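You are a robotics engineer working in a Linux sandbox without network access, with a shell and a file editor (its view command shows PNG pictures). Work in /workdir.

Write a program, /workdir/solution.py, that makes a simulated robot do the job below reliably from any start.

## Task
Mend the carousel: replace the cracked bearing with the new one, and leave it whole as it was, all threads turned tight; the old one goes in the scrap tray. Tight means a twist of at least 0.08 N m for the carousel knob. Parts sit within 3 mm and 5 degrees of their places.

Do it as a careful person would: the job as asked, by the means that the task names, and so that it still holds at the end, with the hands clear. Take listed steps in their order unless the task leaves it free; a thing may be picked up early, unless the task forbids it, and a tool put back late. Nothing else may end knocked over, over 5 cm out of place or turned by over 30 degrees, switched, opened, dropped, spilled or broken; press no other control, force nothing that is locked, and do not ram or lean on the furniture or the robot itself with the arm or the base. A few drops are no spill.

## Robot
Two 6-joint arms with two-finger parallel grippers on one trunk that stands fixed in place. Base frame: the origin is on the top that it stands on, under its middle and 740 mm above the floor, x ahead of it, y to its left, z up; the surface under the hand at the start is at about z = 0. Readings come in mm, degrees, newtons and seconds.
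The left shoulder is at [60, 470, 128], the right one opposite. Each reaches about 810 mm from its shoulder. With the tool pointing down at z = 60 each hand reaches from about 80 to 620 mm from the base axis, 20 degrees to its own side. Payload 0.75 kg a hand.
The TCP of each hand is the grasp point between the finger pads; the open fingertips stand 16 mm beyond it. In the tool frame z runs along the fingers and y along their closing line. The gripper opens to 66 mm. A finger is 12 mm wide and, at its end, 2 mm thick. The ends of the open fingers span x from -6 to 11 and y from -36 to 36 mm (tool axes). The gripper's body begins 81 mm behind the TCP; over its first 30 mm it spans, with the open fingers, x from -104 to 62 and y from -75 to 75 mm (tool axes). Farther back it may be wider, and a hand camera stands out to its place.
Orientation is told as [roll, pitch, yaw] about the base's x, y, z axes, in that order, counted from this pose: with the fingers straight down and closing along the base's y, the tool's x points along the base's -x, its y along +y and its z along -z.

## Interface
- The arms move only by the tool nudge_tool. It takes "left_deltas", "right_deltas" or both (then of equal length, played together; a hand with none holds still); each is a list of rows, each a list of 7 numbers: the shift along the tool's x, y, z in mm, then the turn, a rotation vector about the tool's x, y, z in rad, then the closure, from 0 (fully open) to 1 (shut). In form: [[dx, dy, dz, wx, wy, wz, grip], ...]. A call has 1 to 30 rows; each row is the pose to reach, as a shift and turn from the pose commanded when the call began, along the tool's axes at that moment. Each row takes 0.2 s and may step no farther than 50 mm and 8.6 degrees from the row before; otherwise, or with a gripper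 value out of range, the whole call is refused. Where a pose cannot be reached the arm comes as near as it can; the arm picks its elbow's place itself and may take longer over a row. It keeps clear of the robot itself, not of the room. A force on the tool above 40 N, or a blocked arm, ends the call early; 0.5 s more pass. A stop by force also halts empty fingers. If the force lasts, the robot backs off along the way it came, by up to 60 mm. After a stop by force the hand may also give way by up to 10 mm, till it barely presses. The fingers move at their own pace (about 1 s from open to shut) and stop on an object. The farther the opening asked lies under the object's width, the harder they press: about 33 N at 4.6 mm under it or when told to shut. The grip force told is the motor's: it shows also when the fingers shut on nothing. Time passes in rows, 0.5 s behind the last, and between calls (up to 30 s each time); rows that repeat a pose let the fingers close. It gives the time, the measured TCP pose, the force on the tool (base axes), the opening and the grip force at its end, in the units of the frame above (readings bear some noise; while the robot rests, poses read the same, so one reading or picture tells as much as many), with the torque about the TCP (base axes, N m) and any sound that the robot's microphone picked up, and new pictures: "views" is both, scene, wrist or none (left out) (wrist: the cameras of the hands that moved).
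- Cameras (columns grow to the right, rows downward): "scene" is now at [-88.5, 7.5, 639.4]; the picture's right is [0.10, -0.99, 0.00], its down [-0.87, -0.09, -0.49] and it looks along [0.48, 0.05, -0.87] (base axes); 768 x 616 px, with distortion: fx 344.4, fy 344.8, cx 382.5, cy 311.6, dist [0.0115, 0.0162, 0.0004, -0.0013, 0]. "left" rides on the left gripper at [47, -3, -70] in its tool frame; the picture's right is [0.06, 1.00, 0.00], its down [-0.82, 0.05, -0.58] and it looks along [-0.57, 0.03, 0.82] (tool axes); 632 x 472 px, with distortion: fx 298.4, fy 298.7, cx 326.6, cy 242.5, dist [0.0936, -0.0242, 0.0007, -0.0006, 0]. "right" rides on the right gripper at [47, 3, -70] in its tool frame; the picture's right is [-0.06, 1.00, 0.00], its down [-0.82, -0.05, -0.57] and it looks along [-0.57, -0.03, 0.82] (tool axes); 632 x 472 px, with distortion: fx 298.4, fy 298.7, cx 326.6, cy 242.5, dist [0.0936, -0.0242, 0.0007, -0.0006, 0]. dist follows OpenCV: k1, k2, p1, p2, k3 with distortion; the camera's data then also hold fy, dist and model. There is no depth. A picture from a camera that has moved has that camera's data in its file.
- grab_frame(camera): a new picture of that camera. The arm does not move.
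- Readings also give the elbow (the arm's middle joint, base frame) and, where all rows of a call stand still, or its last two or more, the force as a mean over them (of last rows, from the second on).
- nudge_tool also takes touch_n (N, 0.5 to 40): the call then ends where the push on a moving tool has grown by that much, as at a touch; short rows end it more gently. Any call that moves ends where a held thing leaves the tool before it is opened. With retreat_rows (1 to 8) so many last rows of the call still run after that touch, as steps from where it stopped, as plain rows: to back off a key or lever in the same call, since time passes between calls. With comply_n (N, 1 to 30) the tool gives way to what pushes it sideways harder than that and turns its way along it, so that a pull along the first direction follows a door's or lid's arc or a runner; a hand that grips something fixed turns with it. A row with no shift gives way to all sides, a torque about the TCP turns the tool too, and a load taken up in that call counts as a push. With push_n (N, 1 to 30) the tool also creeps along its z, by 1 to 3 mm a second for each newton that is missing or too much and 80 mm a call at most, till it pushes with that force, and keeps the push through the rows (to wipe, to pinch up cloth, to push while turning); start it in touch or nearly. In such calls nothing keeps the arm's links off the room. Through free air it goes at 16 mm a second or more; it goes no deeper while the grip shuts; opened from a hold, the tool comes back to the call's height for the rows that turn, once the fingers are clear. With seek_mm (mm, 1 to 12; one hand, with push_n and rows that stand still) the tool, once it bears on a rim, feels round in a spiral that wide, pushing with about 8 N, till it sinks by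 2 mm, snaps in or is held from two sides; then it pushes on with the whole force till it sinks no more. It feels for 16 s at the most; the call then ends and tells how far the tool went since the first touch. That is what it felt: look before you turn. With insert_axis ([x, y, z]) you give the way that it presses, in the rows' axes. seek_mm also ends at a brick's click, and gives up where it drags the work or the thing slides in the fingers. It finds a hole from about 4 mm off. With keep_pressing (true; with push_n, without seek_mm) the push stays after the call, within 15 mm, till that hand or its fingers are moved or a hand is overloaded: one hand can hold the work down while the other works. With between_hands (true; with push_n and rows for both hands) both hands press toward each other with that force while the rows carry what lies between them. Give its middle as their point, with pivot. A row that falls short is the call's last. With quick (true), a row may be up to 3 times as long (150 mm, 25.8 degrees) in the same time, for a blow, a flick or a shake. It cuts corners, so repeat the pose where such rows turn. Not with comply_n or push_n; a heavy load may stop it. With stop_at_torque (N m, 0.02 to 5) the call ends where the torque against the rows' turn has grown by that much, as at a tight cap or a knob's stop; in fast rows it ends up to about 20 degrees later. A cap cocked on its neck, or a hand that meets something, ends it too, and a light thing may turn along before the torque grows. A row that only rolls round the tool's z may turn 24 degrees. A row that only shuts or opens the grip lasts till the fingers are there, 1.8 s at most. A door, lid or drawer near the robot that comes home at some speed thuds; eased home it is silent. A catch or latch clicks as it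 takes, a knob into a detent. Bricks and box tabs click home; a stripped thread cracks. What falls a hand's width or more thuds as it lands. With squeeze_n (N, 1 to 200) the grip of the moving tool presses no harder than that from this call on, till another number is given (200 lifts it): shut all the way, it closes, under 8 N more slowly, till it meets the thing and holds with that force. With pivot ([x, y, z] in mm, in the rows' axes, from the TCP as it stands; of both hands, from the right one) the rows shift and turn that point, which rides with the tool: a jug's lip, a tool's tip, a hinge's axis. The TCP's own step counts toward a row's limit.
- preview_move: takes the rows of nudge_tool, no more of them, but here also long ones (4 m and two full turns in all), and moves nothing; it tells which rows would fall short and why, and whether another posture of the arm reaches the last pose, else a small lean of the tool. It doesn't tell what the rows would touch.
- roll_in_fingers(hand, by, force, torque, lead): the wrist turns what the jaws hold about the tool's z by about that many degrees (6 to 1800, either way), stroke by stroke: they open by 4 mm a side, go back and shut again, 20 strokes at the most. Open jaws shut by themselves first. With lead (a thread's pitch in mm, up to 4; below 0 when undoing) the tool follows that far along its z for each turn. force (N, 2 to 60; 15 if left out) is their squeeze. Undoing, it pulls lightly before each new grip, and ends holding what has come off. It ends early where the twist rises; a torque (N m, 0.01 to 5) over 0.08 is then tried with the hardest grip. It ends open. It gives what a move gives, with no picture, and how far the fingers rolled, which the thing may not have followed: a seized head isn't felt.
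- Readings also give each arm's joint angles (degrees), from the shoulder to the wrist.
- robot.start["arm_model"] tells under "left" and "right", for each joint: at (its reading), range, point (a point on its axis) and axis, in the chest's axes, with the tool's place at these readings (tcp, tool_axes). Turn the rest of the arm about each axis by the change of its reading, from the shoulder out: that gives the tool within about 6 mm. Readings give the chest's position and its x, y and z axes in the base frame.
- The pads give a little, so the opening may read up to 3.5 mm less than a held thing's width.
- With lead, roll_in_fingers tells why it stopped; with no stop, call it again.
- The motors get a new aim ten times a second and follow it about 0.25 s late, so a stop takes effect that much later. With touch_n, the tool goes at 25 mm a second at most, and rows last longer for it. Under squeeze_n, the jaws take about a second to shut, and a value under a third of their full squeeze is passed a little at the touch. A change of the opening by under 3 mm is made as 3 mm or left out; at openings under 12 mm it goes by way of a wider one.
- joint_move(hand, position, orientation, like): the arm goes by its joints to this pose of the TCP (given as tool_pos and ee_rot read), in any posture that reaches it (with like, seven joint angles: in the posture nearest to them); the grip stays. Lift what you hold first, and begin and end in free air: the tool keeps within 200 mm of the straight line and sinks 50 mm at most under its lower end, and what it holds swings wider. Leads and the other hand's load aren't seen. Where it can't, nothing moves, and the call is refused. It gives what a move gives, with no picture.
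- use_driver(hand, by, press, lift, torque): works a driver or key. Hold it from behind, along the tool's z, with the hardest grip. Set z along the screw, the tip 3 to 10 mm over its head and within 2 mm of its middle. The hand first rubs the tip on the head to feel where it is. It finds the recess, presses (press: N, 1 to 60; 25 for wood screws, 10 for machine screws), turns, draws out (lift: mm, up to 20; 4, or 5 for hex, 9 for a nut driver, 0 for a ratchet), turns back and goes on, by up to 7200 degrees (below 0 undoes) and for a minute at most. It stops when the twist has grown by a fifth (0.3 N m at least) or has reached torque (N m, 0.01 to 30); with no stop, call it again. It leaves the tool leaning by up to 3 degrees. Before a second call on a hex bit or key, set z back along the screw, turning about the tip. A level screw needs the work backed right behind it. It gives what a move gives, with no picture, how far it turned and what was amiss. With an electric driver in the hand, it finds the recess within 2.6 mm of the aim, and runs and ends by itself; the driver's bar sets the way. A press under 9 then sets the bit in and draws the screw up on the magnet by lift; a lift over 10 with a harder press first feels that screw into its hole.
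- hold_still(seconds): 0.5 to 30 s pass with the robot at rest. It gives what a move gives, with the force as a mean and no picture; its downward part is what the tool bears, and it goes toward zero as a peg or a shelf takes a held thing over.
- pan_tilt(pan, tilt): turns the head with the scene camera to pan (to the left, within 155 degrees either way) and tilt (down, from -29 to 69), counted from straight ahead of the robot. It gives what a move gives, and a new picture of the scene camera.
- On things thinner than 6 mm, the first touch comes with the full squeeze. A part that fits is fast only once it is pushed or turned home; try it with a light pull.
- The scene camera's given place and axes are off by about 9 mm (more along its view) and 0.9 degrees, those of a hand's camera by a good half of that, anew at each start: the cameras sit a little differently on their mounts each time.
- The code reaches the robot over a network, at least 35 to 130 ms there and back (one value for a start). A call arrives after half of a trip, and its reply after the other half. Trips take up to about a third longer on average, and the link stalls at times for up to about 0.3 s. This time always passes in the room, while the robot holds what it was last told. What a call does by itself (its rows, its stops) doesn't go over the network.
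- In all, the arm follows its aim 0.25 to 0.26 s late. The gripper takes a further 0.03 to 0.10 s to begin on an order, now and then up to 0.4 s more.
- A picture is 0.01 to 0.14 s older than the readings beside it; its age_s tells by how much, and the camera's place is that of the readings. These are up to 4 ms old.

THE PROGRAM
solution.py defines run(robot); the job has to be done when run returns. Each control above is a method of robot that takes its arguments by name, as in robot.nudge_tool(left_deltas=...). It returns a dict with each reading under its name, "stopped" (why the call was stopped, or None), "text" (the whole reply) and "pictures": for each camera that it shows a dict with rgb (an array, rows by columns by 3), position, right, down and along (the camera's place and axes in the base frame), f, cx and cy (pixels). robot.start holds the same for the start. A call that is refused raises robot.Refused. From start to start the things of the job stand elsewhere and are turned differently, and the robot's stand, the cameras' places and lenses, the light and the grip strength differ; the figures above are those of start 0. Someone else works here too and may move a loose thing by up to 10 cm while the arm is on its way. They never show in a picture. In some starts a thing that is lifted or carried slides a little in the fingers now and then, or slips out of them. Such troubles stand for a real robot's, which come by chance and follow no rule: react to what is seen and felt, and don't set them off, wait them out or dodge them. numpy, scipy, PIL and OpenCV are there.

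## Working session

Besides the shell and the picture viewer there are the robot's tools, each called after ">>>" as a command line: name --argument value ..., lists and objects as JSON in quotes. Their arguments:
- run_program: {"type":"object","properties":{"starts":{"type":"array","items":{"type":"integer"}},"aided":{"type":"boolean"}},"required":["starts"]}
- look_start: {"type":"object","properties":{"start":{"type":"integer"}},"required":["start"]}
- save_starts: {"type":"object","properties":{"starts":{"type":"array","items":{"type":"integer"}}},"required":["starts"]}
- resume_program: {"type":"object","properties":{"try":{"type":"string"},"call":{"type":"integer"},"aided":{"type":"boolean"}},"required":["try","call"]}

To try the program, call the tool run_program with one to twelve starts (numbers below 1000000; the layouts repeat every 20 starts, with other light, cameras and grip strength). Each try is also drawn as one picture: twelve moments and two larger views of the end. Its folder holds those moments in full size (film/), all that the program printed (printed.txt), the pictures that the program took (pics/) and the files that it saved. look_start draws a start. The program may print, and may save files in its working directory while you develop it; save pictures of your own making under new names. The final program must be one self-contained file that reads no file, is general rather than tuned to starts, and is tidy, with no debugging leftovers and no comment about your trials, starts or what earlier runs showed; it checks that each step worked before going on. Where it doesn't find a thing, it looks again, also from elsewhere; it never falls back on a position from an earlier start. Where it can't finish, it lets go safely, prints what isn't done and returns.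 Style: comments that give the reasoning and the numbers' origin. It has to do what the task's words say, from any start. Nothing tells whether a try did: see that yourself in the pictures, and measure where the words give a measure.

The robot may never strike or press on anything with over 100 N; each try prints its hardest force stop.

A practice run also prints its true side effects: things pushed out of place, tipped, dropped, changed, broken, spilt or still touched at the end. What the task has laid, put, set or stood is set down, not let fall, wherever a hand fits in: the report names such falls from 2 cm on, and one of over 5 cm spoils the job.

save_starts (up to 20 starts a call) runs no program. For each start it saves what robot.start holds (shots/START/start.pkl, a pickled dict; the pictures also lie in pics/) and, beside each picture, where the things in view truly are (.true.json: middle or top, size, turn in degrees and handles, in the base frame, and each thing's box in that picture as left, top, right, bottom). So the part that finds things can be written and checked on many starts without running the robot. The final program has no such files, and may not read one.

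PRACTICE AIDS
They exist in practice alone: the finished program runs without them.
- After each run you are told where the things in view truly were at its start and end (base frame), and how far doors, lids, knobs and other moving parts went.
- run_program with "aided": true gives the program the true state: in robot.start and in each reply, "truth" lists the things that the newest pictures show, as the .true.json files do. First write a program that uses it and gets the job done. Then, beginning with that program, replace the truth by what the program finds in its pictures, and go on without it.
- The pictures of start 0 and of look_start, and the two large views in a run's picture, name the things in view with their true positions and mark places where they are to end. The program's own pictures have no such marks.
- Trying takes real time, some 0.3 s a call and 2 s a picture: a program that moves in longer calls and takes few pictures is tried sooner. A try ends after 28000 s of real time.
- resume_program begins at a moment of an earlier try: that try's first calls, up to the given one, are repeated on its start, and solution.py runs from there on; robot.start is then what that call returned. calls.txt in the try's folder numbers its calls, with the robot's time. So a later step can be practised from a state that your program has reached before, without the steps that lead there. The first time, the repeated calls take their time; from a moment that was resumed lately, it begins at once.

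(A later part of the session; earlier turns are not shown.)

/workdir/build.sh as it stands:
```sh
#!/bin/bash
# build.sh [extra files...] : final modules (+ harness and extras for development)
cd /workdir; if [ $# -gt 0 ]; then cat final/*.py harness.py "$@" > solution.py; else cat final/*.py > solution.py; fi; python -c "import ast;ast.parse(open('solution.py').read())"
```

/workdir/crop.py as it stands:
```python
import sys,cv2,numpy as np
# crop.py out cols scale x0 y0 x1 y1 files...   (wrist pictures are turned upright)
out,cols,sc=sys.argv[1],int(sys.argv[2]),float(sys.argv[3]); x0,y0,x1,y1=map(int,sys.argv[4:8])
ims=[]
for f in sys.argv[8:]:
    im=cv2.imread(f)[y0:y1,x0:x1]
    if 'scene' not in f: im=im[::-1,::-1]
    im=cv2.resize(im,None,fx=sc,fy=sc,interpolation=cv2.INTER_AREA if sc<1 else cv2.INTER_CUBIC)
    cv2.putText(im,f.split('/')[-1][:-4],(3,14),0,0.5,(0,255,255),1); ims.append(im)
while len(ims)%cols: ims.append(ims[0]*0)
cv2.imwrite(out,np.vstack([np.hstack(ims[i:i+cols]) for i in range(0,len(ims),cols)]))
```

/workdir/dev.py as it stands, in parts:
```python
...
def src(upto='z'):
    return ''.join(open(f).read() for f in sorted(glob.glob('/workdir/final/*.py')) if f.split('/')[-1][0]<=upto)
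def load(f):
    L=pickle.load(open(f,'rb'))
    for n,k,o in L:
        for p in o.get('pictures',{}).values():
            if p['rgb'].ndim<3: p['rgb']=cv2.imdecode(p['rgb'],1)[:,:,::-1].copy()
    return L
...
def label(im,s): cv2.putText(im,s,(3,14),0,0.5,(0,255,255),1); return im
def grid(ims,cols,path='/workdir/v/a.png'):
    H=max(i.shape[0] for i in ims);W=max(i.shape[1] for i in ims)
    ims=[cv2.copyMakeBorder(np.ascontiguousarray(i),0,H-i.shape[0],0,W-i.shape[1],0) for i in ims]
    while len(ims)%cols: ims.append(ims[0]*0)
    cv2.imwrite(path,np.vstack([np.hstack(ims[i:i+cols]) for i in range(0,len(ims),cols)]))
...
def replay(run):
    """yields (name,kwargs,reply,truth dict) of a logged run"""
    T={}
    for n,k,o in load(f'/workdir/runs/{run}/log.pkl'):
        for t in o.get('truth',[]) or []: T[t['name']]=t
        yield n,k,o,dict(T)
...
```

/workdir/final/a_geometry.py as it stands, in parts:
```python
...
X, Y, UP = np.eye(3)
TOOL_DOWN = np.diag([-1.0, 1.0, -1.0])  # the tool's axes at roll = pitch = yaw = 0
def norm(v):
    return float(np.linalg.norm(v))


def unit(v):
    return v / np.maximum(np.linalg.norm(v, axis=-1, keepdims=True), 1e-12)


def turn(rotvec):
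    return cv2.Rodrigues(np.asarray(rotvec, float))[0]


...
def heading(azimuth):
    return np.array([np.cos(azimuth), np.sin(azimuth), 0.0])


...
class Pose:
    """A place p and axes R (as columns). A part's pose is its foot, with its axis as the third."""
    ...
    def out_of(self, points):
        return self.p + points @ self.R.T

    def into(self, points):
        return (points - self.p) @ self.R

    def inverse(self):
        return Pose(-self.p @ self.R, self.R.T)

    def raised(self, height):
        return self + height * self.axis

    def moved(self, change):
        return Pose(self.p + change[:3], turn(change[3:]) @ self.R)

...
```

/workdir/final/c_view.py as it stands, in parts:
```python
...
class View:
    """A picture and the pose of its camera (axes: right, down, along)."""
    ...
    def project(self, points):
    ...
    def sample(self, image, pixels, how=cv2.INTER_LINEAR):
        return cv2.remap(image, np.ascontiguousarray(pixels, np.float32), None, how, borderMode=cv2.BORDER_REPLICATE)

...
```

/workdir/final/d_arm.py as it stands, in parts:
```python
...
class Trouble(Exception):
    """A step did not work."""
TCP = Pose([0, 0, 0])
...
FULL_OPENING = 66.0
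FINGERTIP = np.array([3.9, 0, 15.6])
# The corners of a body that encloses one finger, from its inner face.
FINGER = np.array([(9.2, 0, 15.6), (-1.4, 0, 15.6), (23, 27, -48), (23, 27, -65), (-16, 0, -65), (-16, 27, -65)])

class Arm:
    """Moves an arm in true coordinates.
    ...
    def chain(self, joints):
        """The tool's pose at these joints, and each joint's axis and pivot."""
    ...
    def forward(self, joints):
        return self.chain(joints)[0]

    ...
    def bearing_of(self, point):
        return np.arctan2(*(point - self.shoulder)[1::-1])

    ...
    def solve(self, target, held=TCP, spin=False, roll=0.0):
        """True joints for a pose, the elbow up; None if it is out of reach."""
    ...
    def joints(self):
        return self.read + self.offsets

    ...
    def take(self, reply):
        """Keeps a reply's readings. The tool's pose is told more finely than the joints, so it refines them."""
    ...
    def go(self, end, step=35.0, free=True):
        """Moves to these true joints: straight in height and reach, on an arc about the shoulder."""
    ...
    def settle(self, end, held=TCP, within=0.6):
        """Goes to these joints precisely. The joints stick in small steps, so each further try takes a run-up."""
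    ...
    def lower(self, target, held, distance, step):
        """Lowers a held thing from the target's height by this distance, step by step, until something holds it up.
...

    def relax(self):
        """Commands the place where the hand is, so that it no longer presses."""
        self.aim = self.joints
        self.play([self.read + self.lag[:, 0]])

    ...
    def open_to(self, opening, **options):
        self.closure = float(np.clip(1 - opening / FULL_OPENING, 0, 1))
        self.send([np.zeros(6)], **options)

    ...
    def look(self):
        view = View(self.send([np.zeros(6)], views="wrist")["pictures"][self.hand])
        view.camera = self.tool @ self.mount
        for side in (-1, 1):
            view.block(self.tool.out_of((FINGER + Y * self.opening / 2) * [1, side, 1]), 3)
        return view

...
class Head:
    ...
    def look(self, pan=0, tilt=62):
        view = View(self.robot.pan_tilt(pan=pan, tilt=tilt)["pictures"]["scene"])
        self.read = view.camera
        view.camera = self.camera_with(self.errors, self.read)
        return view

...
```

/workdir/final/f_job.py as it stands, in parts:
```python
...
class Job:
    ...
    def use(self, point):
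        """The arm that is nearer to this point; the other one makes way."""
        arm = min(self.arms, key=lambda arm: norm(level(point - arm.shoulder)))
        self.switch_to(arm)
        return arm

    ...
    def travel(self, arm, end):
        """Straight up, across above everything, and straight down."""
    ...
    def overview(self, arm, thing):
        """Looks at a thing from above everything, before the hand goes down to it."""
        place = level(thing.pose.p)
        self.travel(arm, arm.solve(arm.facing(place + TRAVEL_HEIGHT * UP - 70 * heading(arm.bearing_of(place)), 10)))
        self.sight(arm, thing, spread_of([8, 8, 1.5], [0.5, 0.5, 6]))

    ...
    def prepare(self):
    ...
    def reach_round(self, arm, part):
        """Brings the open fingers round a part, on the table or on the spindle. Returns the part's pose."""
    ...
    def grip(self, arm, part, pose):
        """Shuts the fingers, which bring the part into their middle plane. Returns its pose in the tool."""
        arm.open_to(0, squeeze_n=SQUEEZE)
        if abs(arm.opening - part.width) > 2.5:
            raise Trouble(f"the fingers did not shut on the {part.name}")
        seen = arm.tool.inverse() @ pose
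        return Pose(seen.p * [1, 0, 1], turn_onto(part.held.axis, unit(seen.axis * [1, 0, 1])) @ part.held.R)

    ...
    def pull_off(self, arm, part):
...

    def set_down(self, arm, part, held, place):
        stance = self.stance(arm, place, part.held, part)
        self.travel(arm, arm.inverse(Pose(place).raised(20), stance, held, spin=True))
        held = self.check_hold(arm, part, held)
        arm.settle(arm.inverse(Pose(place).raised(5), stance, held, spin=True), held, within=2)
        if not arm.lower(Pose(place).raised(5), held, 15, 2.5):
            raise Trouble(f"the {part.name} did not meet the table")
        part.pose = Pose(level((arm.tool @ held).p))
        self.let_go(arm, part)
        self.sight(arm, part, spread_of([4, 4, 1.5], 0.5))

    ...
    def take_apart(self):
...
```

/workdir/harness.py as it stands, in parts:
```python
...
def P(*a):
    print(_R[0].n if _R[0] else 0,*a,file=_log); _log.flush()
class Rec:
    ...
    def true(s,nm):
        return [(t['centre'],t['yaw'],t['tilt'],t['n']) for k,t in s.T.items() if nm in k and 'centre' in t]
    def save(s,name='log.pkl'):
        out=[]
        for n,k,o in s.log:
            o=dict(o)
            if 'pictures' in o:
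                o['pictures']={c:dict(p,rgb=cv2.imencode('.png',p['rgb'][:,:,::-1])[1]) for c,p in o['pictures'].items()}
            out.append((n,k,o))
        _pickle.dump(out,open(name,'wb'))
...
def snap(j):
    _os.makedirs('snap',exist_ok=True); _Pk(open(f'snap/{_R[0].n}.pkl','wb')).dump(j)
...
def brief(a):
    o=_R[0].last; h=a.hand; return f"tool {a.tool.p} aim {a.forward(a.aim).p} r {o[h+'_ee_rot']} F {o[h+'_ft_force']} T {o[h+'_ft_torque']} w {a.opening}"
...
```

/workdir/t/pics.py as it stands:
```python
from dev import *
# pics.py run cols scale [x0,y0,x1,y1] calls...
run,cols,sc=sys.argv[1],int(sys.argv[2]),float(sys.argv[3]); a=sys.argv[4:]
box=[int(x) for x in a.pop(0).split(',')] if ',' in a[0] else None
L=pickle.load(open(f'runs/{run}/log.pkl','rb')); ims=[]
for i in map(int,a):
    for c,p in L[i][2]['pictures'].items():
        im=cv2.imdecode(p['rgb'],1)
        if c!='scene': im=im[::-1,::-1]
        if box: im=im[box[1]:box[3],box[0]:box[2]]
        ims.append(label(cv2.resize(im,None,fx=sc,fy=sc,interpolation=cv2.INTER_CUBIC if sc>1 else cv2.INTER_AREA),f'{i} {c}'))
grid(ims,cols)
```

View /workdir/v/a.png

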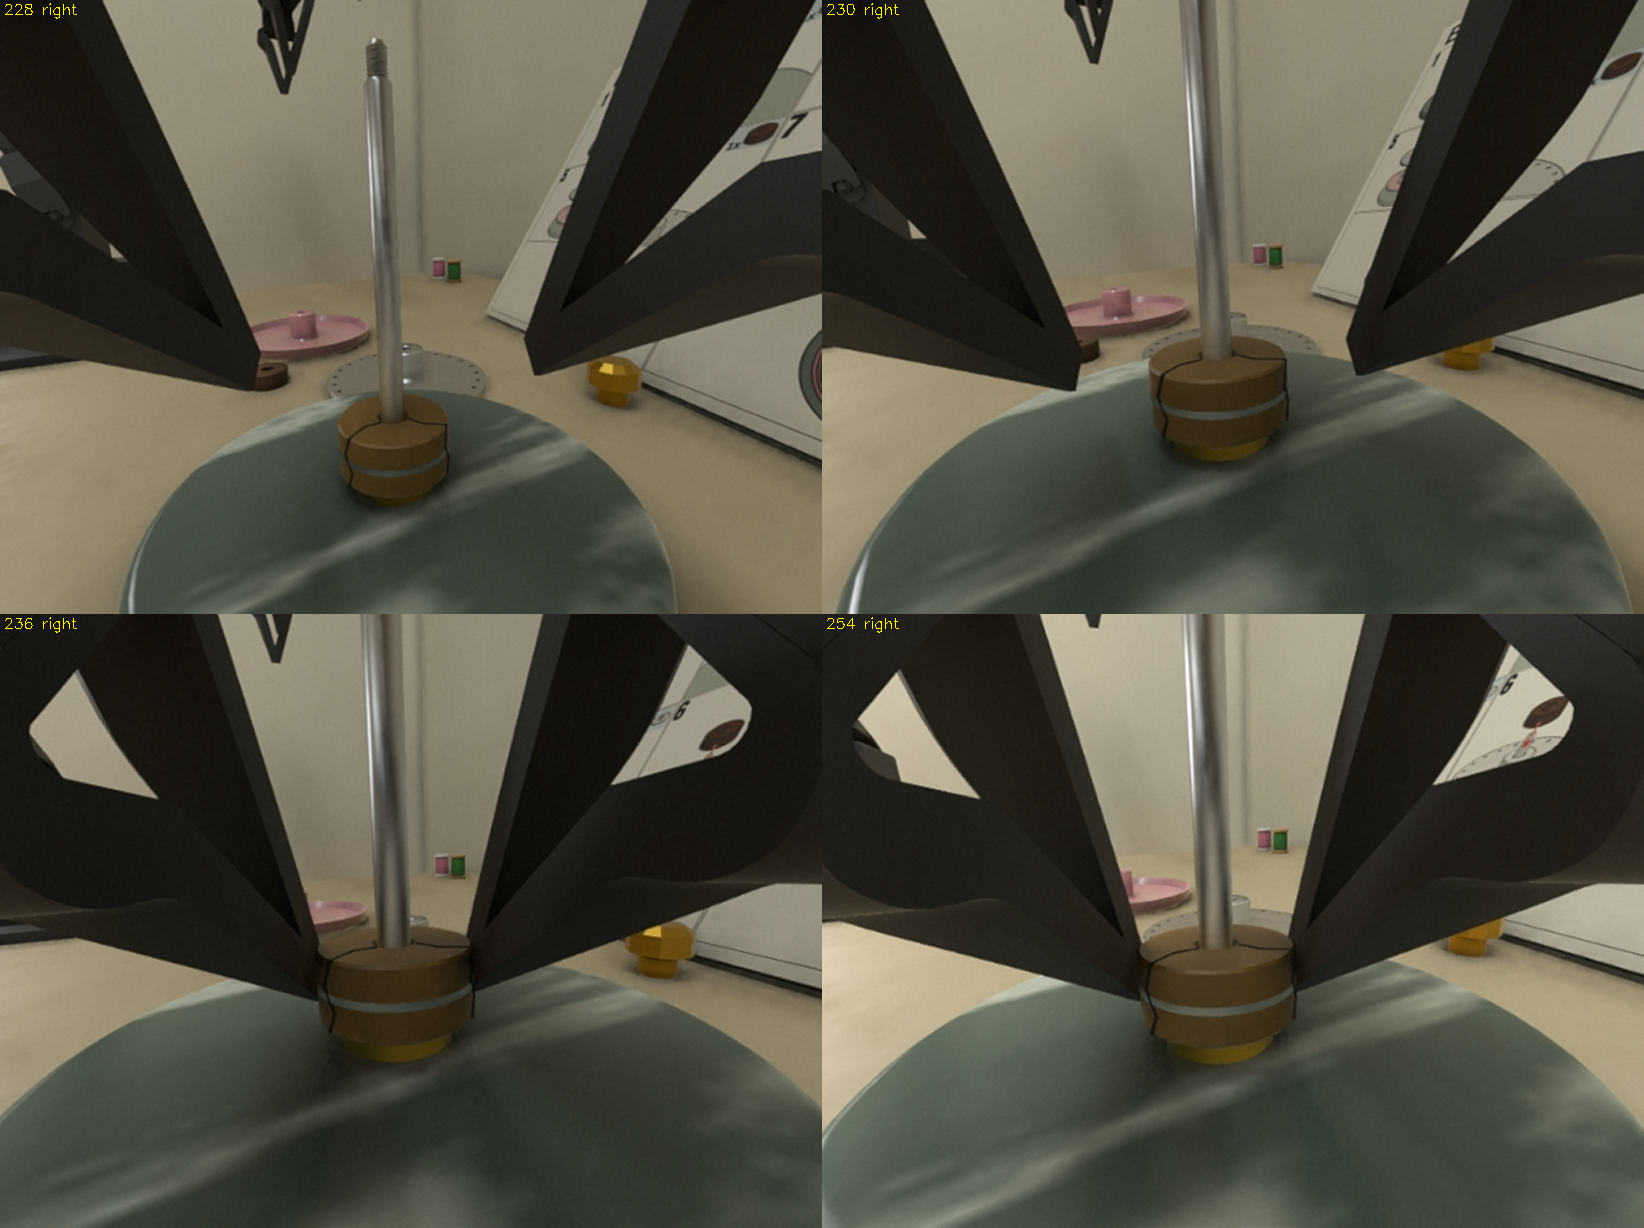

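```bash
cd /workdir && cat > exp/e10.py <<'E'
def run(robot):
    r=Rec(robot,'011_start10',235)
    try:
        j=Job(r); j.prepare()
        old=Job.lift
        def lift(self,arm,pose,held,height):
            if r.n<235: return old(self,arm,pose,held,height)
            q0=arm.aim.copy()
            def rep(s): arm.look(); P(s,brief(arm),r.true('cracked'),r.true('base'))
            arm.open_to(50); arm.open_to(0,squeeze_n=4); rep('light')
            for h in (4,8,12,16,22):
                arm.go(arm.inverse(pose.raised(h), arm.aim, held, spin=True), step=12, free=False); rep(h)
            arm.open_to(50); arm.go(q0); arm.open_to(0,squeeze_n=25); rep('firm')
            out=heading(arm.bearing_of(pose.p)); side=np.cross(UP,out)
            for ax,a in ((side,-3),(side,3),(side,-6),(out,3),(out,-3),(UP,8),(UP,-8)):
                c=Pose(pose.raised(8+16).p); t=c.moved(np.r_[0,0,0,np.radians(a)*ax])@c.inverse()@(arm.forward(q0)+16*UP)
                arm.go(arm.inverse(t,q0),free=False); rep((np.round(ax,1),a))
            j.head.look()
            raise Trouble('x')
        Job.lift=lift
        j.take_apart()
    except Exception:
        P(_tb.format_exc()[-100:])
    finally:
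        r.save()
E
./build.sh exp/e10.py
```

```text
(no output)
```

>>> resume_program --try "011_start10" --call 235 --aided true

```text
start 10: the program ran to its end; ended at 447 s after 12 calls; force stops 0; side effects: ec base is still touched; picture: runs/013_start10/film.png
truly, at the start (base frame, mm): new bearing middle [167.0, -172.0, 8.0], turned 136.0 degrees; ring dish middle [250.0, 50.0, 63.0], turned -90.0 degrees; earring disc middle [250.0, 50.0, 124.0], turned -90.0 degrees; walnut collar middle [250.0, 50.0, 142.0], turned -90.0 degrees; carousel knob middle [250.0, 50.0, 162.0], turned -90.0 degrees; scrap top [262.0, -114.0, 4.0], turned -99.0 degrees; marble carousel base middle [250.0, 50.0, 79.0], turned -90.0 degrees; leaflet middle [471.0, 104.0, 133.0], turned -96.0 degrees; scrap tray middle [262.0, -114.0, 15.0], turned -99.0 degrees
truly, at the end (base frame, mm): new bearing middle [167.0, -172.0, 8.0], turned 136.0 degrees; ring dish middle [262.0, 328.0, 15.0], turned -57.0 degrees; spacer sleeve middle [-53.0, 269.0, 17.0], turned -142.0 degrees; earring disc middle [312.0, 187.0, 12.0], turned -68.0 degrees; walnut collar middle [221.0, 228.0, 6.0], turned -76.0 degrees; carousel knob middle [410.0, 101.0, 13.0], turned -23.0 degrees; cracked bearing middle [250.0, 52.0, 40.0], turned -89.0 degrees; scrap top [262.0, -114.0, 4.0], turned -99.0 degrees; marble carousel base middle [250.0, 52.0, 79.0], turned -88.0 degrees; scrap tray middle [262.0, -114.0, 15.0], turned -99.0 degrees; leaflet middle [536.0, 97.0, 133.0], turned -98.0 degrees; thread spool middle [590.0, 590.0, 22.0], turned -90.0 degrees; thread spool middle [590.0, 650.0, 22.0], turned -90.0 degrees
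```

```bash
cd /workdir; tail -17 runs/013*/dev.txt | cut -c1-330; ./py t/pics.py 011_start10 2 1.4 9 15 
```

```text
212   hold ring dish w 25.3 q [0.79 0.79] in [ 0.52 -0.1  -0.19] [array([ 0.02,  0.02, -0.01]), array([ 0.01,  0.02, -0.01])] [-0.0, -0.0] at [262.26 331.84  18.58] [([262.0, 333.0, 32.0], -57.0, 0, 212)]
213   settle 1 [ 0.83 -0.1   1.03] [-0.3  -0.03  0.  ] q [ 36. -21. 156.  -4.  20.   5.]
216   lower True at [262.39 327.22   1.02] aim [260.  330.   -2.5] F [-4.   2.9 13. ]
220   sight l ring dish q=0.85 [261.82 326.82   0.93] d [-0.57 -0.41  0.93] lean [-0.28  0.11] sd [0.07 0.05 0.05] [([262.0, 328.0, 15.0], -57.0, 0, 220)]
222 == pull_off cracked bearing t=398
225   sight r carousel q=0.85 [251.17  50.6    1.51] d [-0.35 -1.48  0.98] lean [-0.12  0.18] sd [0.12 0.23 0.32] [([251.0, 53.0, 79.0], -88.0, 0, 225)]
228   sight r carousel q=0.85 [252.17  51.57   0.31] d [ 1.    0.97 -1.2 ] lean [ 0.   -0.31] sd [0.05 0.09 0.05] [([251.0, 53.0, 79.0], -88.0, 0, 228)]
230   sight r carousel q=0.79 [252.46  51.3    1.01] d [ 0.28 -0.27  0.7 ] lean [-0.04 -0.45] sd [0.03 0.05 0.03] [([251.0, 53.0, 79.0], -88.0, 0, 230)]
234   settle 4 [ 0.25 -0.58 -0.46] [0.   0.27 0.  ] q [ 70.  24. 104.  -3.   9.  -1.]
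238 light tool [250.82  47.09  52.73] aim [250.97  47.01  53.38] r [-3.9, -42.9, 75.2] F [-0.4, -2.5, 3.9] T [-0.05, -0.01, 0.05] w 35.3 [([251.0, 53.0, 40.0], -87.0, 0, 238)] [([251.0, 53.0, 79.0], -88.0, 0, 238)]
240 4 tool [250.51  47.03  53.01] aim [250.99  47.05  56.85] r [-3.5, -42.1, 74.9] F [0.8, 1.1, -7.4] T [-0.02, -0.04, -0.01] w 35.3 [([251.0, 53.0, 40.0], -88.0, 0, 240)] [([251.0, 53.0, 79.0], -88.0, 0, 240)]
242 8 tool [250.37  46.96  53.29] aim [250.99  47.02  60.85] r [-3.5, -41.8, 74.9] F [0.4, 1.5, -7.8] T [0.07, -0.04, 0.02] w 35.3 [([251.0, 53.0, 40.0], -88.0, 0, 242)] [([251.0, 53.0, 79.0], -88.0, 0, 242)]
244 12 tool [250.33  46.57  53.88] aim [250.99  46.99  64.85] r [-3.5, -41.5, 74.9] F [1.5, 3.4, -8.9] T [0.06, -0.06, 0.02] w 35.3 [([251.0, 53.0, 40.0], -88.0, 0, 244)] [([251.0, 53.0, 79.0], -88.0, 0, 244)]
246 16 tool [250.01  45.79  54.75] aim [250.98  46.96  68.85] r [-3.4, -41.1, 74.9] F [2.3, 3.4, -9.4] T [0.06, -0.03, 0.01] w 35.3 [([251.0, 52.0, 40.0], -88.0, 0, 246)] [([251.0, 52.0, 79.0], -88.0, 0, 246)]
247    [stop] stopped in row 2 (right hand): the held thing left the tool; the commanded pose is now the measured one
247 ped in row 2 (right hand): the held thing left the tool; the commanded pose is now the measured one
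```

```bash
cd /workdir && ./py - <<'E'
from dev import *
exec(src('c'))
best=[]
for run in ['011_start10']+[f'010_start{k}' for k in range(20,30)]:
    for i,(n,k,o,T) in enumerate(replay(run)):
        if i>40: break
        for c,p in o.get('pictures',{}).items():
            if 'leaflet' not in T: continue
            v=View(p); L=T['leaflet']; ctr=np.array(L['centre']); a=np.radians(L['yaw']); u=heading(a); nrm=np.cross(UP,u); up=np.cos(0.38)*UP+np.sin(0.38)*nrm
            pt=ctr-45*u+55*up; c_=v.camera.into(pt); px=v.project(pt[None])[0]
            if c_[2]>50 and 60<px[0]<570 and 60<px[1]<410: best.append((abs(unit(pt-v.camera.p)@np.cross(u,up))/norm(c_)**2*v.focal[0]**2,run,i,v,ctr,u,up))
best.sort(key=lambda b:-b[0]); ims=[]
for s,run,i,v,ctr,u,up in best[:4]:
    g=ctr+np.arange(-220,220,0.55)[None,:,None]*u+np.arange(150,-150,-0.55)[:,None,None]*up
    ims.append(label(v.sample(v.rgb,v.project(g),cv2.INTER_CUBIC)[:,:,::-1].copy(),f'{run} {i}'))
grid(ims,2)
E
```

```text
(no output)
```

View /workdir/v/a.png

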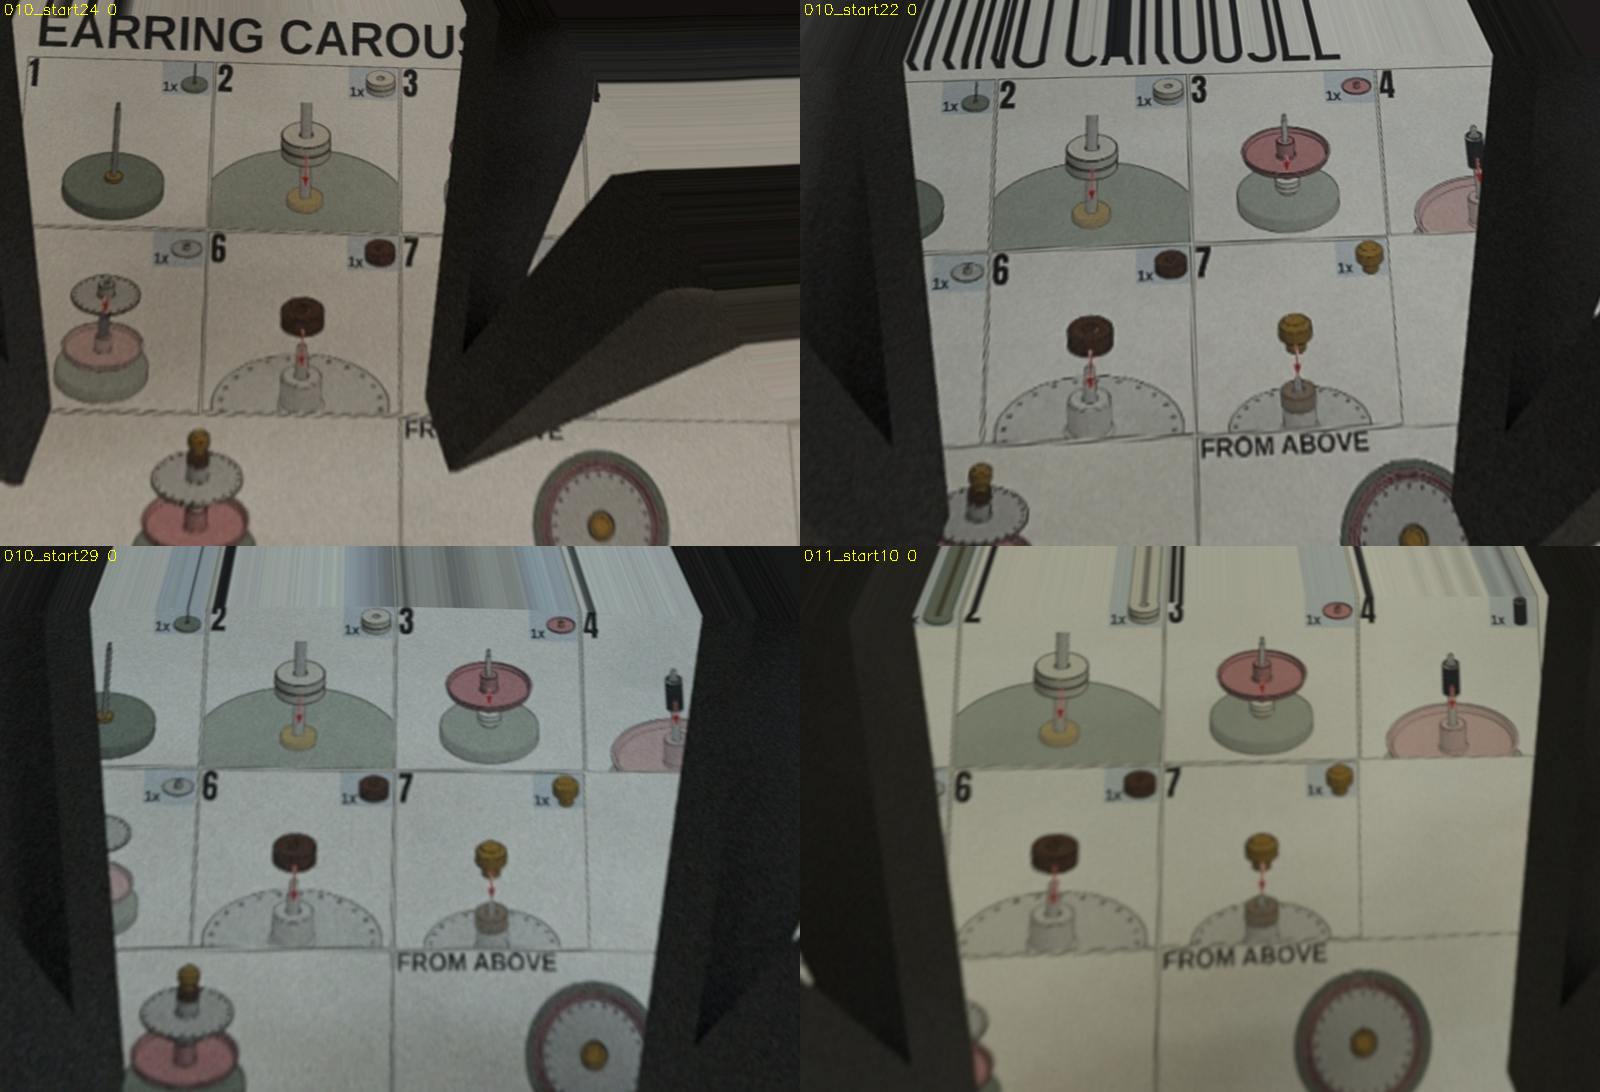

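```bash
cd /workdir
P=runs/007_start10/pics; python crop.py v/a.png 3 0.9 0 0 632 472 $P/093_right.png $P/121_right.png $P/156_right.png $P/225_right.png $P/250_right.png; python - <<'E'
import cv2,numpy as np
a=cv2.imread('/workdir/v/a.png'); import glob
s=cv2.imread(sorted(glob.glob('/workdir/runs/013_start10/film/*'))[-1]); print(s.shape, sorted(glob.glob('/workdir/runs/013_start10/film/*'))[-3:])
s=cv2.imread('/workdir/runs/012_start10/pics/297_scene.png')[180:380,330:600]; s=cv2.resize(s,(569,425),interpolation=cv2.INTER_CUBIC); a[-425:,-569:]=s; cv2.imwrite('/workdir/v/a.png',a)
E
```

```text
(400, 640, 3) ['/workdir/runs/013_start10/film/09_447s.png', '/workdir/runs/013_start10/film/10_447s.png', '/workdir/runs/013_start10/film/11_447s.png']
```

View /workdir/v/a.png

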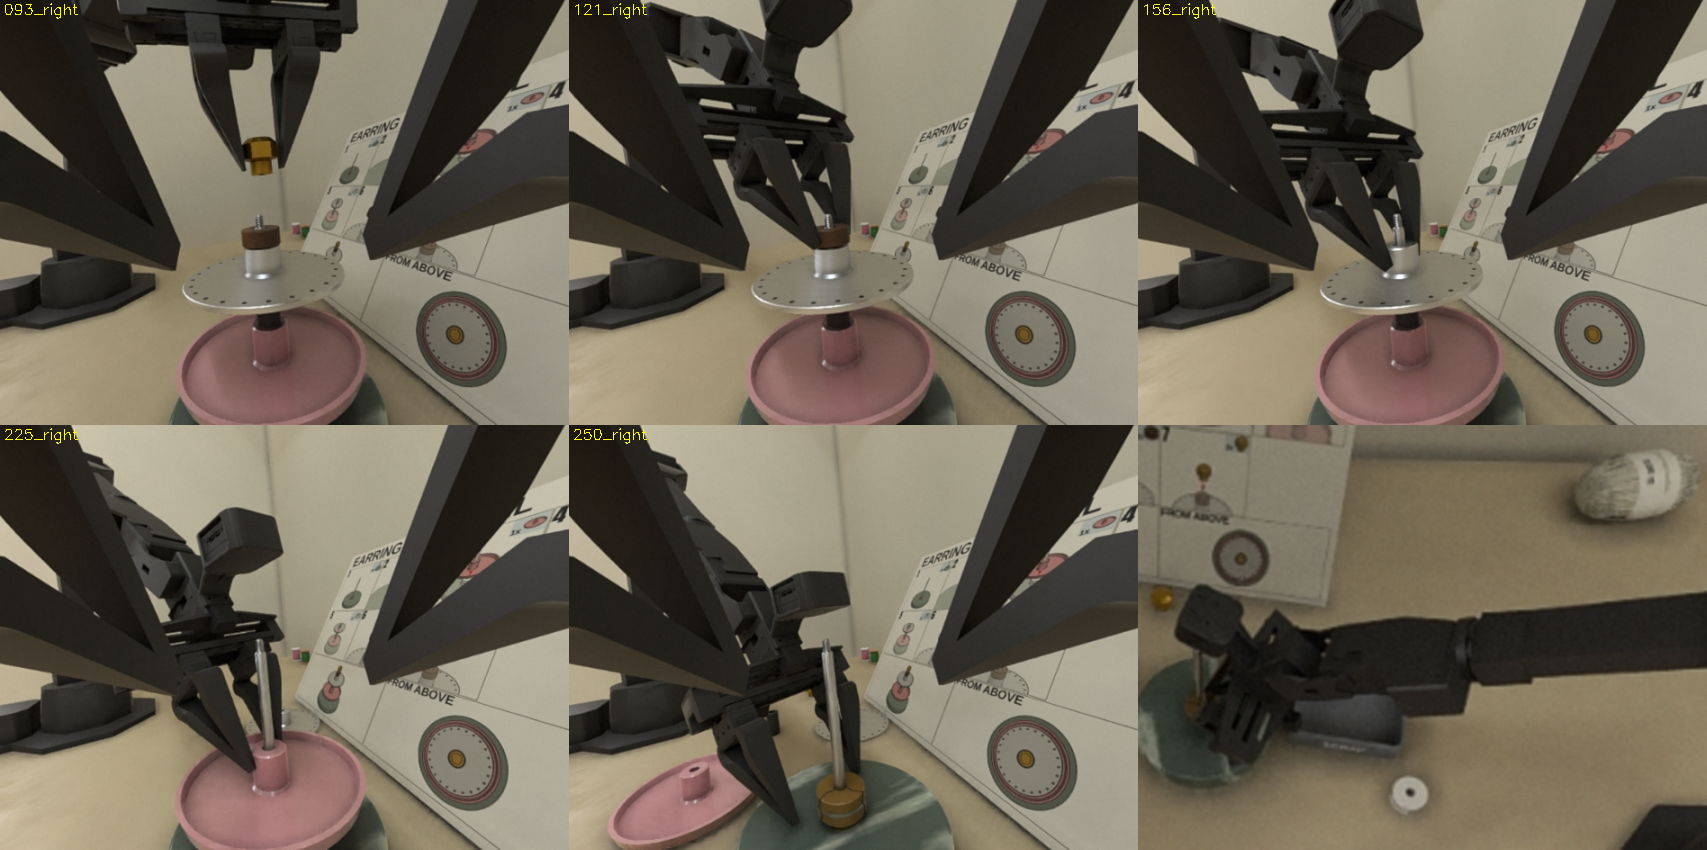

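```bash
cd /workdir && cat > t/stiff.py <<'E'
from dev import *
exec(src('d'))
class Rb: pass
D=[]
for run in sys.argv[1:]:
    L=load(f'runs/{run}/log.pkl'); rb=Rb(); rb.start=L[0][2]; A={h:Arm(rb,h) for h in('left','right')}; C={}
    for i,(n,k,o) in enumerate(L[1:],1):
        for h,a in A.items():
            if n=='joint_move' and k['hand']==h: C[h]=Pose(k['position'],Rotation.from_euler('xyz',k['orientation'],degrees=True).as_matrix()@TOOL_DOWN)
            elif h+'_deltas' in k and C.get(h): C[h]=C[h]@TCP.moved(np.array(k[h+'_deltas'][-1][:6]))
            else: continue
            if o['stopped']: C[h]=None; continue
            a.take(o); qc=a.inverse(C[h],a.read); t,ax,pv=a.chain(a.read)
            tau=np.cross(ax,(t.p-pv)/1000)@a.force+ax@np.array(o[h+'_ft_torque'])
            D.append(np.r_[h=='left',i,a.read-qc,tau,a.read])
D=np.array(D)
for h in (1,0):
  d=D[(D[:,0]==h)&(abs(D[:,18])>0.1)]
  for j in range(6):
    x,y=d[:,2+j],d[:,8+j]; M=np.c_[x,np.ones(len(x))]; c=np.linalg.lstsq(M,y,rcond=None)[0]; print(h,j,len(x),c,np.std(y-M@c).round(2),np.degrees([x.min(),x.max()]))
print(np.c_[D[-20::2,1],np.degrees(D[-20::2,2:8]),D[-20::2,8:14]])
E
./py t/stiff.py 012_start10
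```

```text
1 0 207 [36.4  -0.06] 0.28 [-0.65  0.73]
1 1 207 [77.95 -0.77] 1.32 [-0.94  1.85]
1 2 207 [124.87  -1.15] 0.75 [-0.36  2.22]
1 3 207 [ 2.6  -0.03] 0.13 [-1.98  1.24]
1 4 207 [-14.58   0.08] 0.5 [-0.72  0.99]
1 5 207 [ 1.94 -0.01] 0.04 [-1.43  2.09]
0 0 43 [18.01 -0.14] 0.35 [-0.49  0.46]
0 1 43 [137.32  -1.26] 0.84 [0.22 3.81]
0 2 43 [156.77  -1.11] 0.57 [-0.15  1.93]
0 3 43 [ 1.16 -0.03] 0.07 [-1.8   1.89]
0 4 43 [44.57  0.17] 0.56 [-0.11  0.96]
0 5 43 [-0.1 -0. ] 0.03 [-2.17  1.76]
[[235.    -0.43   0.44   0.16   1.84   0.41  -2.17  -0.17  -1.77  -0.05  -0.1    0.1   -0.06]
 [237.    -0.23   1.6    1.2   -0.38   0.14   0.49  -0.19   3.95   2.24  -0.07   0.68  -0.05]
 [239.    -0.24   1.83   1.15  -0.18   0.17   0.35  -0.56   3.82   1.68  -0.02   0.43   0.02]
 [241.    -0.23   2.06   1.07  -0.28   0.32   0.44  -0.82   4.16   2.12  -0.06   0.61  -0.01]
 [243.    -0.24   2.35   1.09  -0.28   0.3    0.41  -0.59   3.84   1.58  -0.03   0.37   0.01]
 [245.    -0.28   2.66   1.12   0.45   0.27  -0.51  -0.89   4.1    1.46  -0.01   0.3    0.05]
 [247.    -0.26   2.96   1.23   0.72   0.36  -0.78   0.08   5.87   2.62  -0.     0.68  -0.01]
 [249.    -0.23   3.18   1.43   0.58   0.63  -0.83  -0.49   6.5    2.94  -0.06   0.78  -0.03]
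 [251.    -0.19   3.51   1.66   0.45   0.68  -0.62   0.02   7.24   4.22  -0.03   1.3   -0.03]
 [253.    -0.17   3.81   1.93   0.25   0.8   -0.45  -0.07   8.11   5.13  -0.06   1.66  -0.05]]
```

```bash
cd /workdir && python - <<'E'
s=open('final/d_arm.py').read()
s=s.replace('''FINGERTIP = np.array([3.9, 0, 15.6])
''','''FINGERTIP = np.array([3.9, 0, 15.6])
STIFFNESS = 1000 * np.array([43, 230, 240, 10, 100, 10])  # N mm per radian, from the joints' lag under a load
''')
s=s.replace('''    def relax(self):''','''    def exert(self, joints, force):
        """Pushes with this force while held at these joints. A command straight into the work would also
        push sideways, about as hard; so each joint is wound up by just its share of the force."""
        tool, axes, pivots = self.chain(joints)
        self.go(joints + np.cross(axes, tool.out_of(FINGERTIP) - pivots) @ force / STIFFNESS, step=10, free=False)

    def relax(self):''')
open('final/d_arm.py','w').write(s)
s=open('final/f_job.py').read()
s=s.replace('''    def set_down(self''','''    def hold_down(self, arm):
        """Presses the base onto the table with the open fingertips, near its middle, where it cannot tip.
        Leaning this far back, the hand leaves room for the other one."""
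        tips = Pose([9.2, 0, 15.6], TOOL_DOWN @ turn(np.radians(50) * Y))
        self.overview(arm, self.carousel)
        over = self.carousel.pose.raised(25 + 6) + -35 * heading(arm.bearing_of(self.carousel.pose.p))
        self.travel(arm, arm.solve(over.raised(10), tips, spin=True))
        arm.settle(arm.inverse(over, arm.aim, tips, spin=True), tips, within=2)
        if not arm.lower(over, tips, 16, 2.5):
            raise Trouble("the fingers did not meet the base")
        arm.exert(arm.joints, -25 * UP)

    def set_down(self''')
open('final/f_job.py','w').write(s)
E
cat > exp/e10.py <<'E'
def run(robot):
    r=Rec(robot,'011_start10',220)
    try:
        j=Job(r); j.prepare(); left,arm=j.arms
        while len(j.carousel.parts)>1:
            part=j.carousel.parts[-1]; a=j.use(j.carousel.pose.p); j.set_down(a,part,j.pull_off(a,part),j.spots[part])
        snap(j)
        def rep(s): arm.look(); P(s,brief(arm),r.true('cracked'),r.true('base'),'\n      L',left.tool.p if left.take(r.last) else 0,left.force)
        j.hold_down(left); P(brief(left)); left.look(); j.head.look()
        pose=j.reach_round(arm,j.old); held=j.grip(arm,j.old,pose); q=arm.joints; z=arm.tool.p[2]; rep('grip'); j.head.look(); left.look()
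        for f in range(4,36,3):
            arm.exert(q,f*UP); rep(f)
            if arm.tool.p[2]-z>6: break
        arm.relax(); rep('relax'); left.look()
        for k in range(3):
            j.lift(arm,arm.tool@held,held,10); rep('lift')
    except Exception:
        P(_tb.format_exc()[-400:])
    finally:
        r.save()
E
./build.sh exp/e10.py
```

```text
(no output)
```

>>> resume_program --try "011_start10" --call 220 --aided true

```text
start 10: the program ran to its end; ended at 464 s after 45 calls; force stops 0; side effects: ec base is still touched; ec worn is still touched; picture: runs/014_start10/film.png
truly, at the start (base frame, mm): new bearing middle [167.0, -172.0, 8.0], turned 136.0 degrees; ring dish middle [250.0, 50.0, 63.0], turned -90.0 degrees; earring disc middle [250.0, 50.0, 124.0], turned -90.0 degrees; walnut collar middle [250.0, 50.0, 142.0], turned -90.0 degrees; carousel knob middle [250.0, 50.0, 162.0], turned -90.0 degrees; scrap top [262.0, -114.0, 4.0], turned -99.0 degrees; marble carousel base middle [250.0, 50.0, 79.0], turned -90.0 degrees; leaflet middle [471.0, 104.0, 133.0], turned -96.0 degrees; scrap tray middle [262.0, -114.0, 15.0], turned -99.0 degrees
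truly, at the end (base frame, mm): new bearing middle [167.0, -172.0, 8.0], turned 136.0 degrees; ring dish middle [262.0, 328.0, 15.0], turned -57.0 degrees; spacer sleeve middle [-53.0, 269.0, 17.0], turned -142.0 degrees; earring disc middle [312.0, 187.0, 12.0], turned -68.0 degrees; walnut collar middle [221.0, 228.0, 6.0], turned -76.0 degrees; carousel knob middle [410.0, 101.0, 13.0], turned -23.0 degrees; cracked bearing middle [251.0, 52.0, 70.0], turned -95.0 degrees; scrap top [262.0, -114.0, 4.0], turned -99.0 degrees; marble carousel base middle [251.0, 53.0, 79.0], turned -87.0 degrees; scrap tray middle [262.0, -114.0, 15.0], turned -99.0 degrees; leaflet middle [536.0, 97.0, 133.0], turned -98.0 degrees
```

```bash
cd /workdir; awk '$1>220 || $1=="L"' runs/014*/dev.txt | cut -c1-300
```

```text
223   sight l carousel q=0.81 [250.95  52.03   0.88] d [-0.58 -0.05  0.35] lean [ 0.05 -0.34] sd [0.11 0.22 0.29] [([251.0, 53.0, 79.0], -88.0, 0, 223)]
226   settle 1 [1.24 0.78 0.2 ] [-0.11  0.12  0.  ] q [ 67.   6. 138.  -1. -14.   3.]
230   lower True at [235.71  80.28  26.78] aim [236.43  83.73  22.73] F [-0.4 -1.3  4.1]
231 tool [232.59  86.17  43.85] aim [223.35 107.77   7.97] r [-3.2, -50.7, -63.5] F [0.1, -0.6, 28.3] T [-0.07, -0.18, -0.02] w 65.9
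236   sight r carousel q=0.79 [251.17  50.42   1.74] d [ 0.22 -1.61  0.86] lean [-0.04  0.27] sd [0.13 0.2  0.3 ] [([251.0, 53.0, 79.0], -88.0, 0, 236)]
239   sight r carousel q=0.78 [252.41  51.2    0.28] d [ 1.24  0.79 -1.46] lean [-0.   -0.24] sd [0.05 0.09 0.05] [([251.0, 53.0, 79.0], -88.0, 0, 239)]
241   sight r carousel q=0.75 [252.47  51.61   1.06] d [0.06 0.4  0.77] lean [-0.03 -0.45] sd [0.04 0.06 0.03] [([251.0, 53.0, 79.0], -88.0, 0, 241)]
242   settle 1 [ 0.01 -0.43  0.17] [-0.21 -0.1  -0.  ] q [ 70.  24. 104.  -2.   9.  -2.]
244 grip tool [251.5   48.55  54.17] aim [251.    47.32  53.43] r [-3.2, -43.2, 74.4] F [-1.7, -8.8, 4.1] T [0.06, 0.05, -0.01] w 34.8 [([251.0, 53.0, 40.0], -88.0, 0, 244)] [([251.0, 53.0, 79.0], -88.0, 0, 244)] 
      L [231.29  85.56  43.62] [ 0.5  0.2 28.7]
248 4 tool [251.31  48.85  54.27] aim [252.77  51.9   62.88] r [-3.3, -43.0, 74.7] F [-1.1, -0.9, -8.8] T [0.11, -0.03, 0.0] w 34.6 [([251.0, 53.0, 40.0], -87.0, 0, 248)] [([251.0, 53.0, 79.0], -88.0, 0, 248)] 
      L [231.21  85.55  43.73] [ 0.2 -0.8 28.9]
250 7 tool [251.19  48.88  54.25] aim [253.68  54.32  69.47] r [-3.7, -43.0, 74.9] F [-0.2, 0.2, -12.0] T [0.03, 0.05, 0.01] w 34.8 [([251.0, 53.0, 40.0], -88.0, 0, 250)] [([251.0, 53.0, 79.0], -88.0, 0, 250)] 
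      L [231.2   85.45  43.73] [ 0.2  0.  29.5]
252 10 tool [251.17  48.89  54.35] aim [254.57  56.66  76.11] r [-3.7, -43.0, 74.8] F [0.8, 2.7, -14.3] T [-0.07, 0.05, 0.03] w 34.8 [([251.0, 53.0, 40.0], -88.0, 0, 252)] [([251.0, 53.0, 79.0], -88.0, 0, 252)] 
      L [231.1   85.45  43.73] [ 0.   0.2 28.3]
254 13 tool [251.19  48.95  54.57] aim [255.43  58.92  82.8 ] r [-3.5, -43.1, 74.9] F [0.0, -1.2, -15.6] T [-0.18, 0.05, 0.0] w 34.8 [([251.0, 53.0, 40.0], -87.0, 0, 254)] [([251.0, 53.0, 79.0], -88.0, 0, 254)] 
      L [231.1   85.45  43.73] [ 0.2  0.  29.6]
256 16 tool [252.    51.4   63.73] aim [256.26  61.1   89.53] r [-3.1, -44.4, 74.3] F [-5.0, -9.8, -7.6] T [-0.13, 0.07, -0.04] w 33.8 [([251.0, 54.0, 49.0], -95.0, 1, 256)] [([251.0, 53.0, 79.0], -87.0, 0, 256)] 
      L [230.99  85.65  44.03] [-0.7  0.5 28.9]
258 relax tool [252.24  51.09  63.83] aim [252.    51.4   63.73] r [-2.8, -44.4, 74.0] F [0.3, 1.8, 0.0] T [-0.01, -0.01, -0.02] w 33.8 [([251.0, 53.0, 49.0], -95.0, 1, 258)] [([251.0, 53.0, 79.0], -87.0, 0, 258)] 
      L [230.99  85.65  44.03] [-0.3 -0.5 28. ]
260   lift [-0.33 -0.74 -2.36] F [ 1.2  3.7 -2.9]
261 lift tool [252.09  50.28  71.69] aim [252.27  50.78  73.83] r [-2.8, -44.0, 74.0] F [-0.2, 2.0, -2.5] T [0.05, -0.02, 0.01] w 33.8 [([251.0, 52.0, 57.0], -95.0, 1, 261)] [([251.0, 53.0, 79.0], -87.0, 0, 261)] 
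      L [230.89  85.55  44.03] [ 0.6 -0.1 29.5]
262   lift [-0.06  0.07 -6.32] F [ 2.2  7.6 -6. ]
263 lift tool [252.11  50.17  75.67] aim [252.15  50.03  81.68] r [-2.8, -43.8, 74.0] F [2.6, 6.0, -6.2] T [0.09, -0.07, 0.02] w 33.8 [([251.0, 52.0, 61.0], -95.0, 1, 263)] [([251.0, 53.0, 79.0], -87.0, 0, 263)] 
      L [230.89  85.55  44.03] [-0.5  0.3 29.2]
264   lift [-0.07  0.28 -3.33] F [ 0.8  2.8 -2.8]
265 lift tool [252.08  50.25  84.05] aim [252.18  49.96  85.67] r [-2.7, -43.5, 74.0] F [0.8, 2.9, -3.0] T [0.08, -0.02, 0.02] w 33.8 [([251.0, 52.0, 70.0], -95.0, 1, 265)] [([251.0, 53.0, 79.0], -87.0, 0, 265)] 
      L [230.89  85.55  44.03] [-0.2 -0.1 29. ]
```

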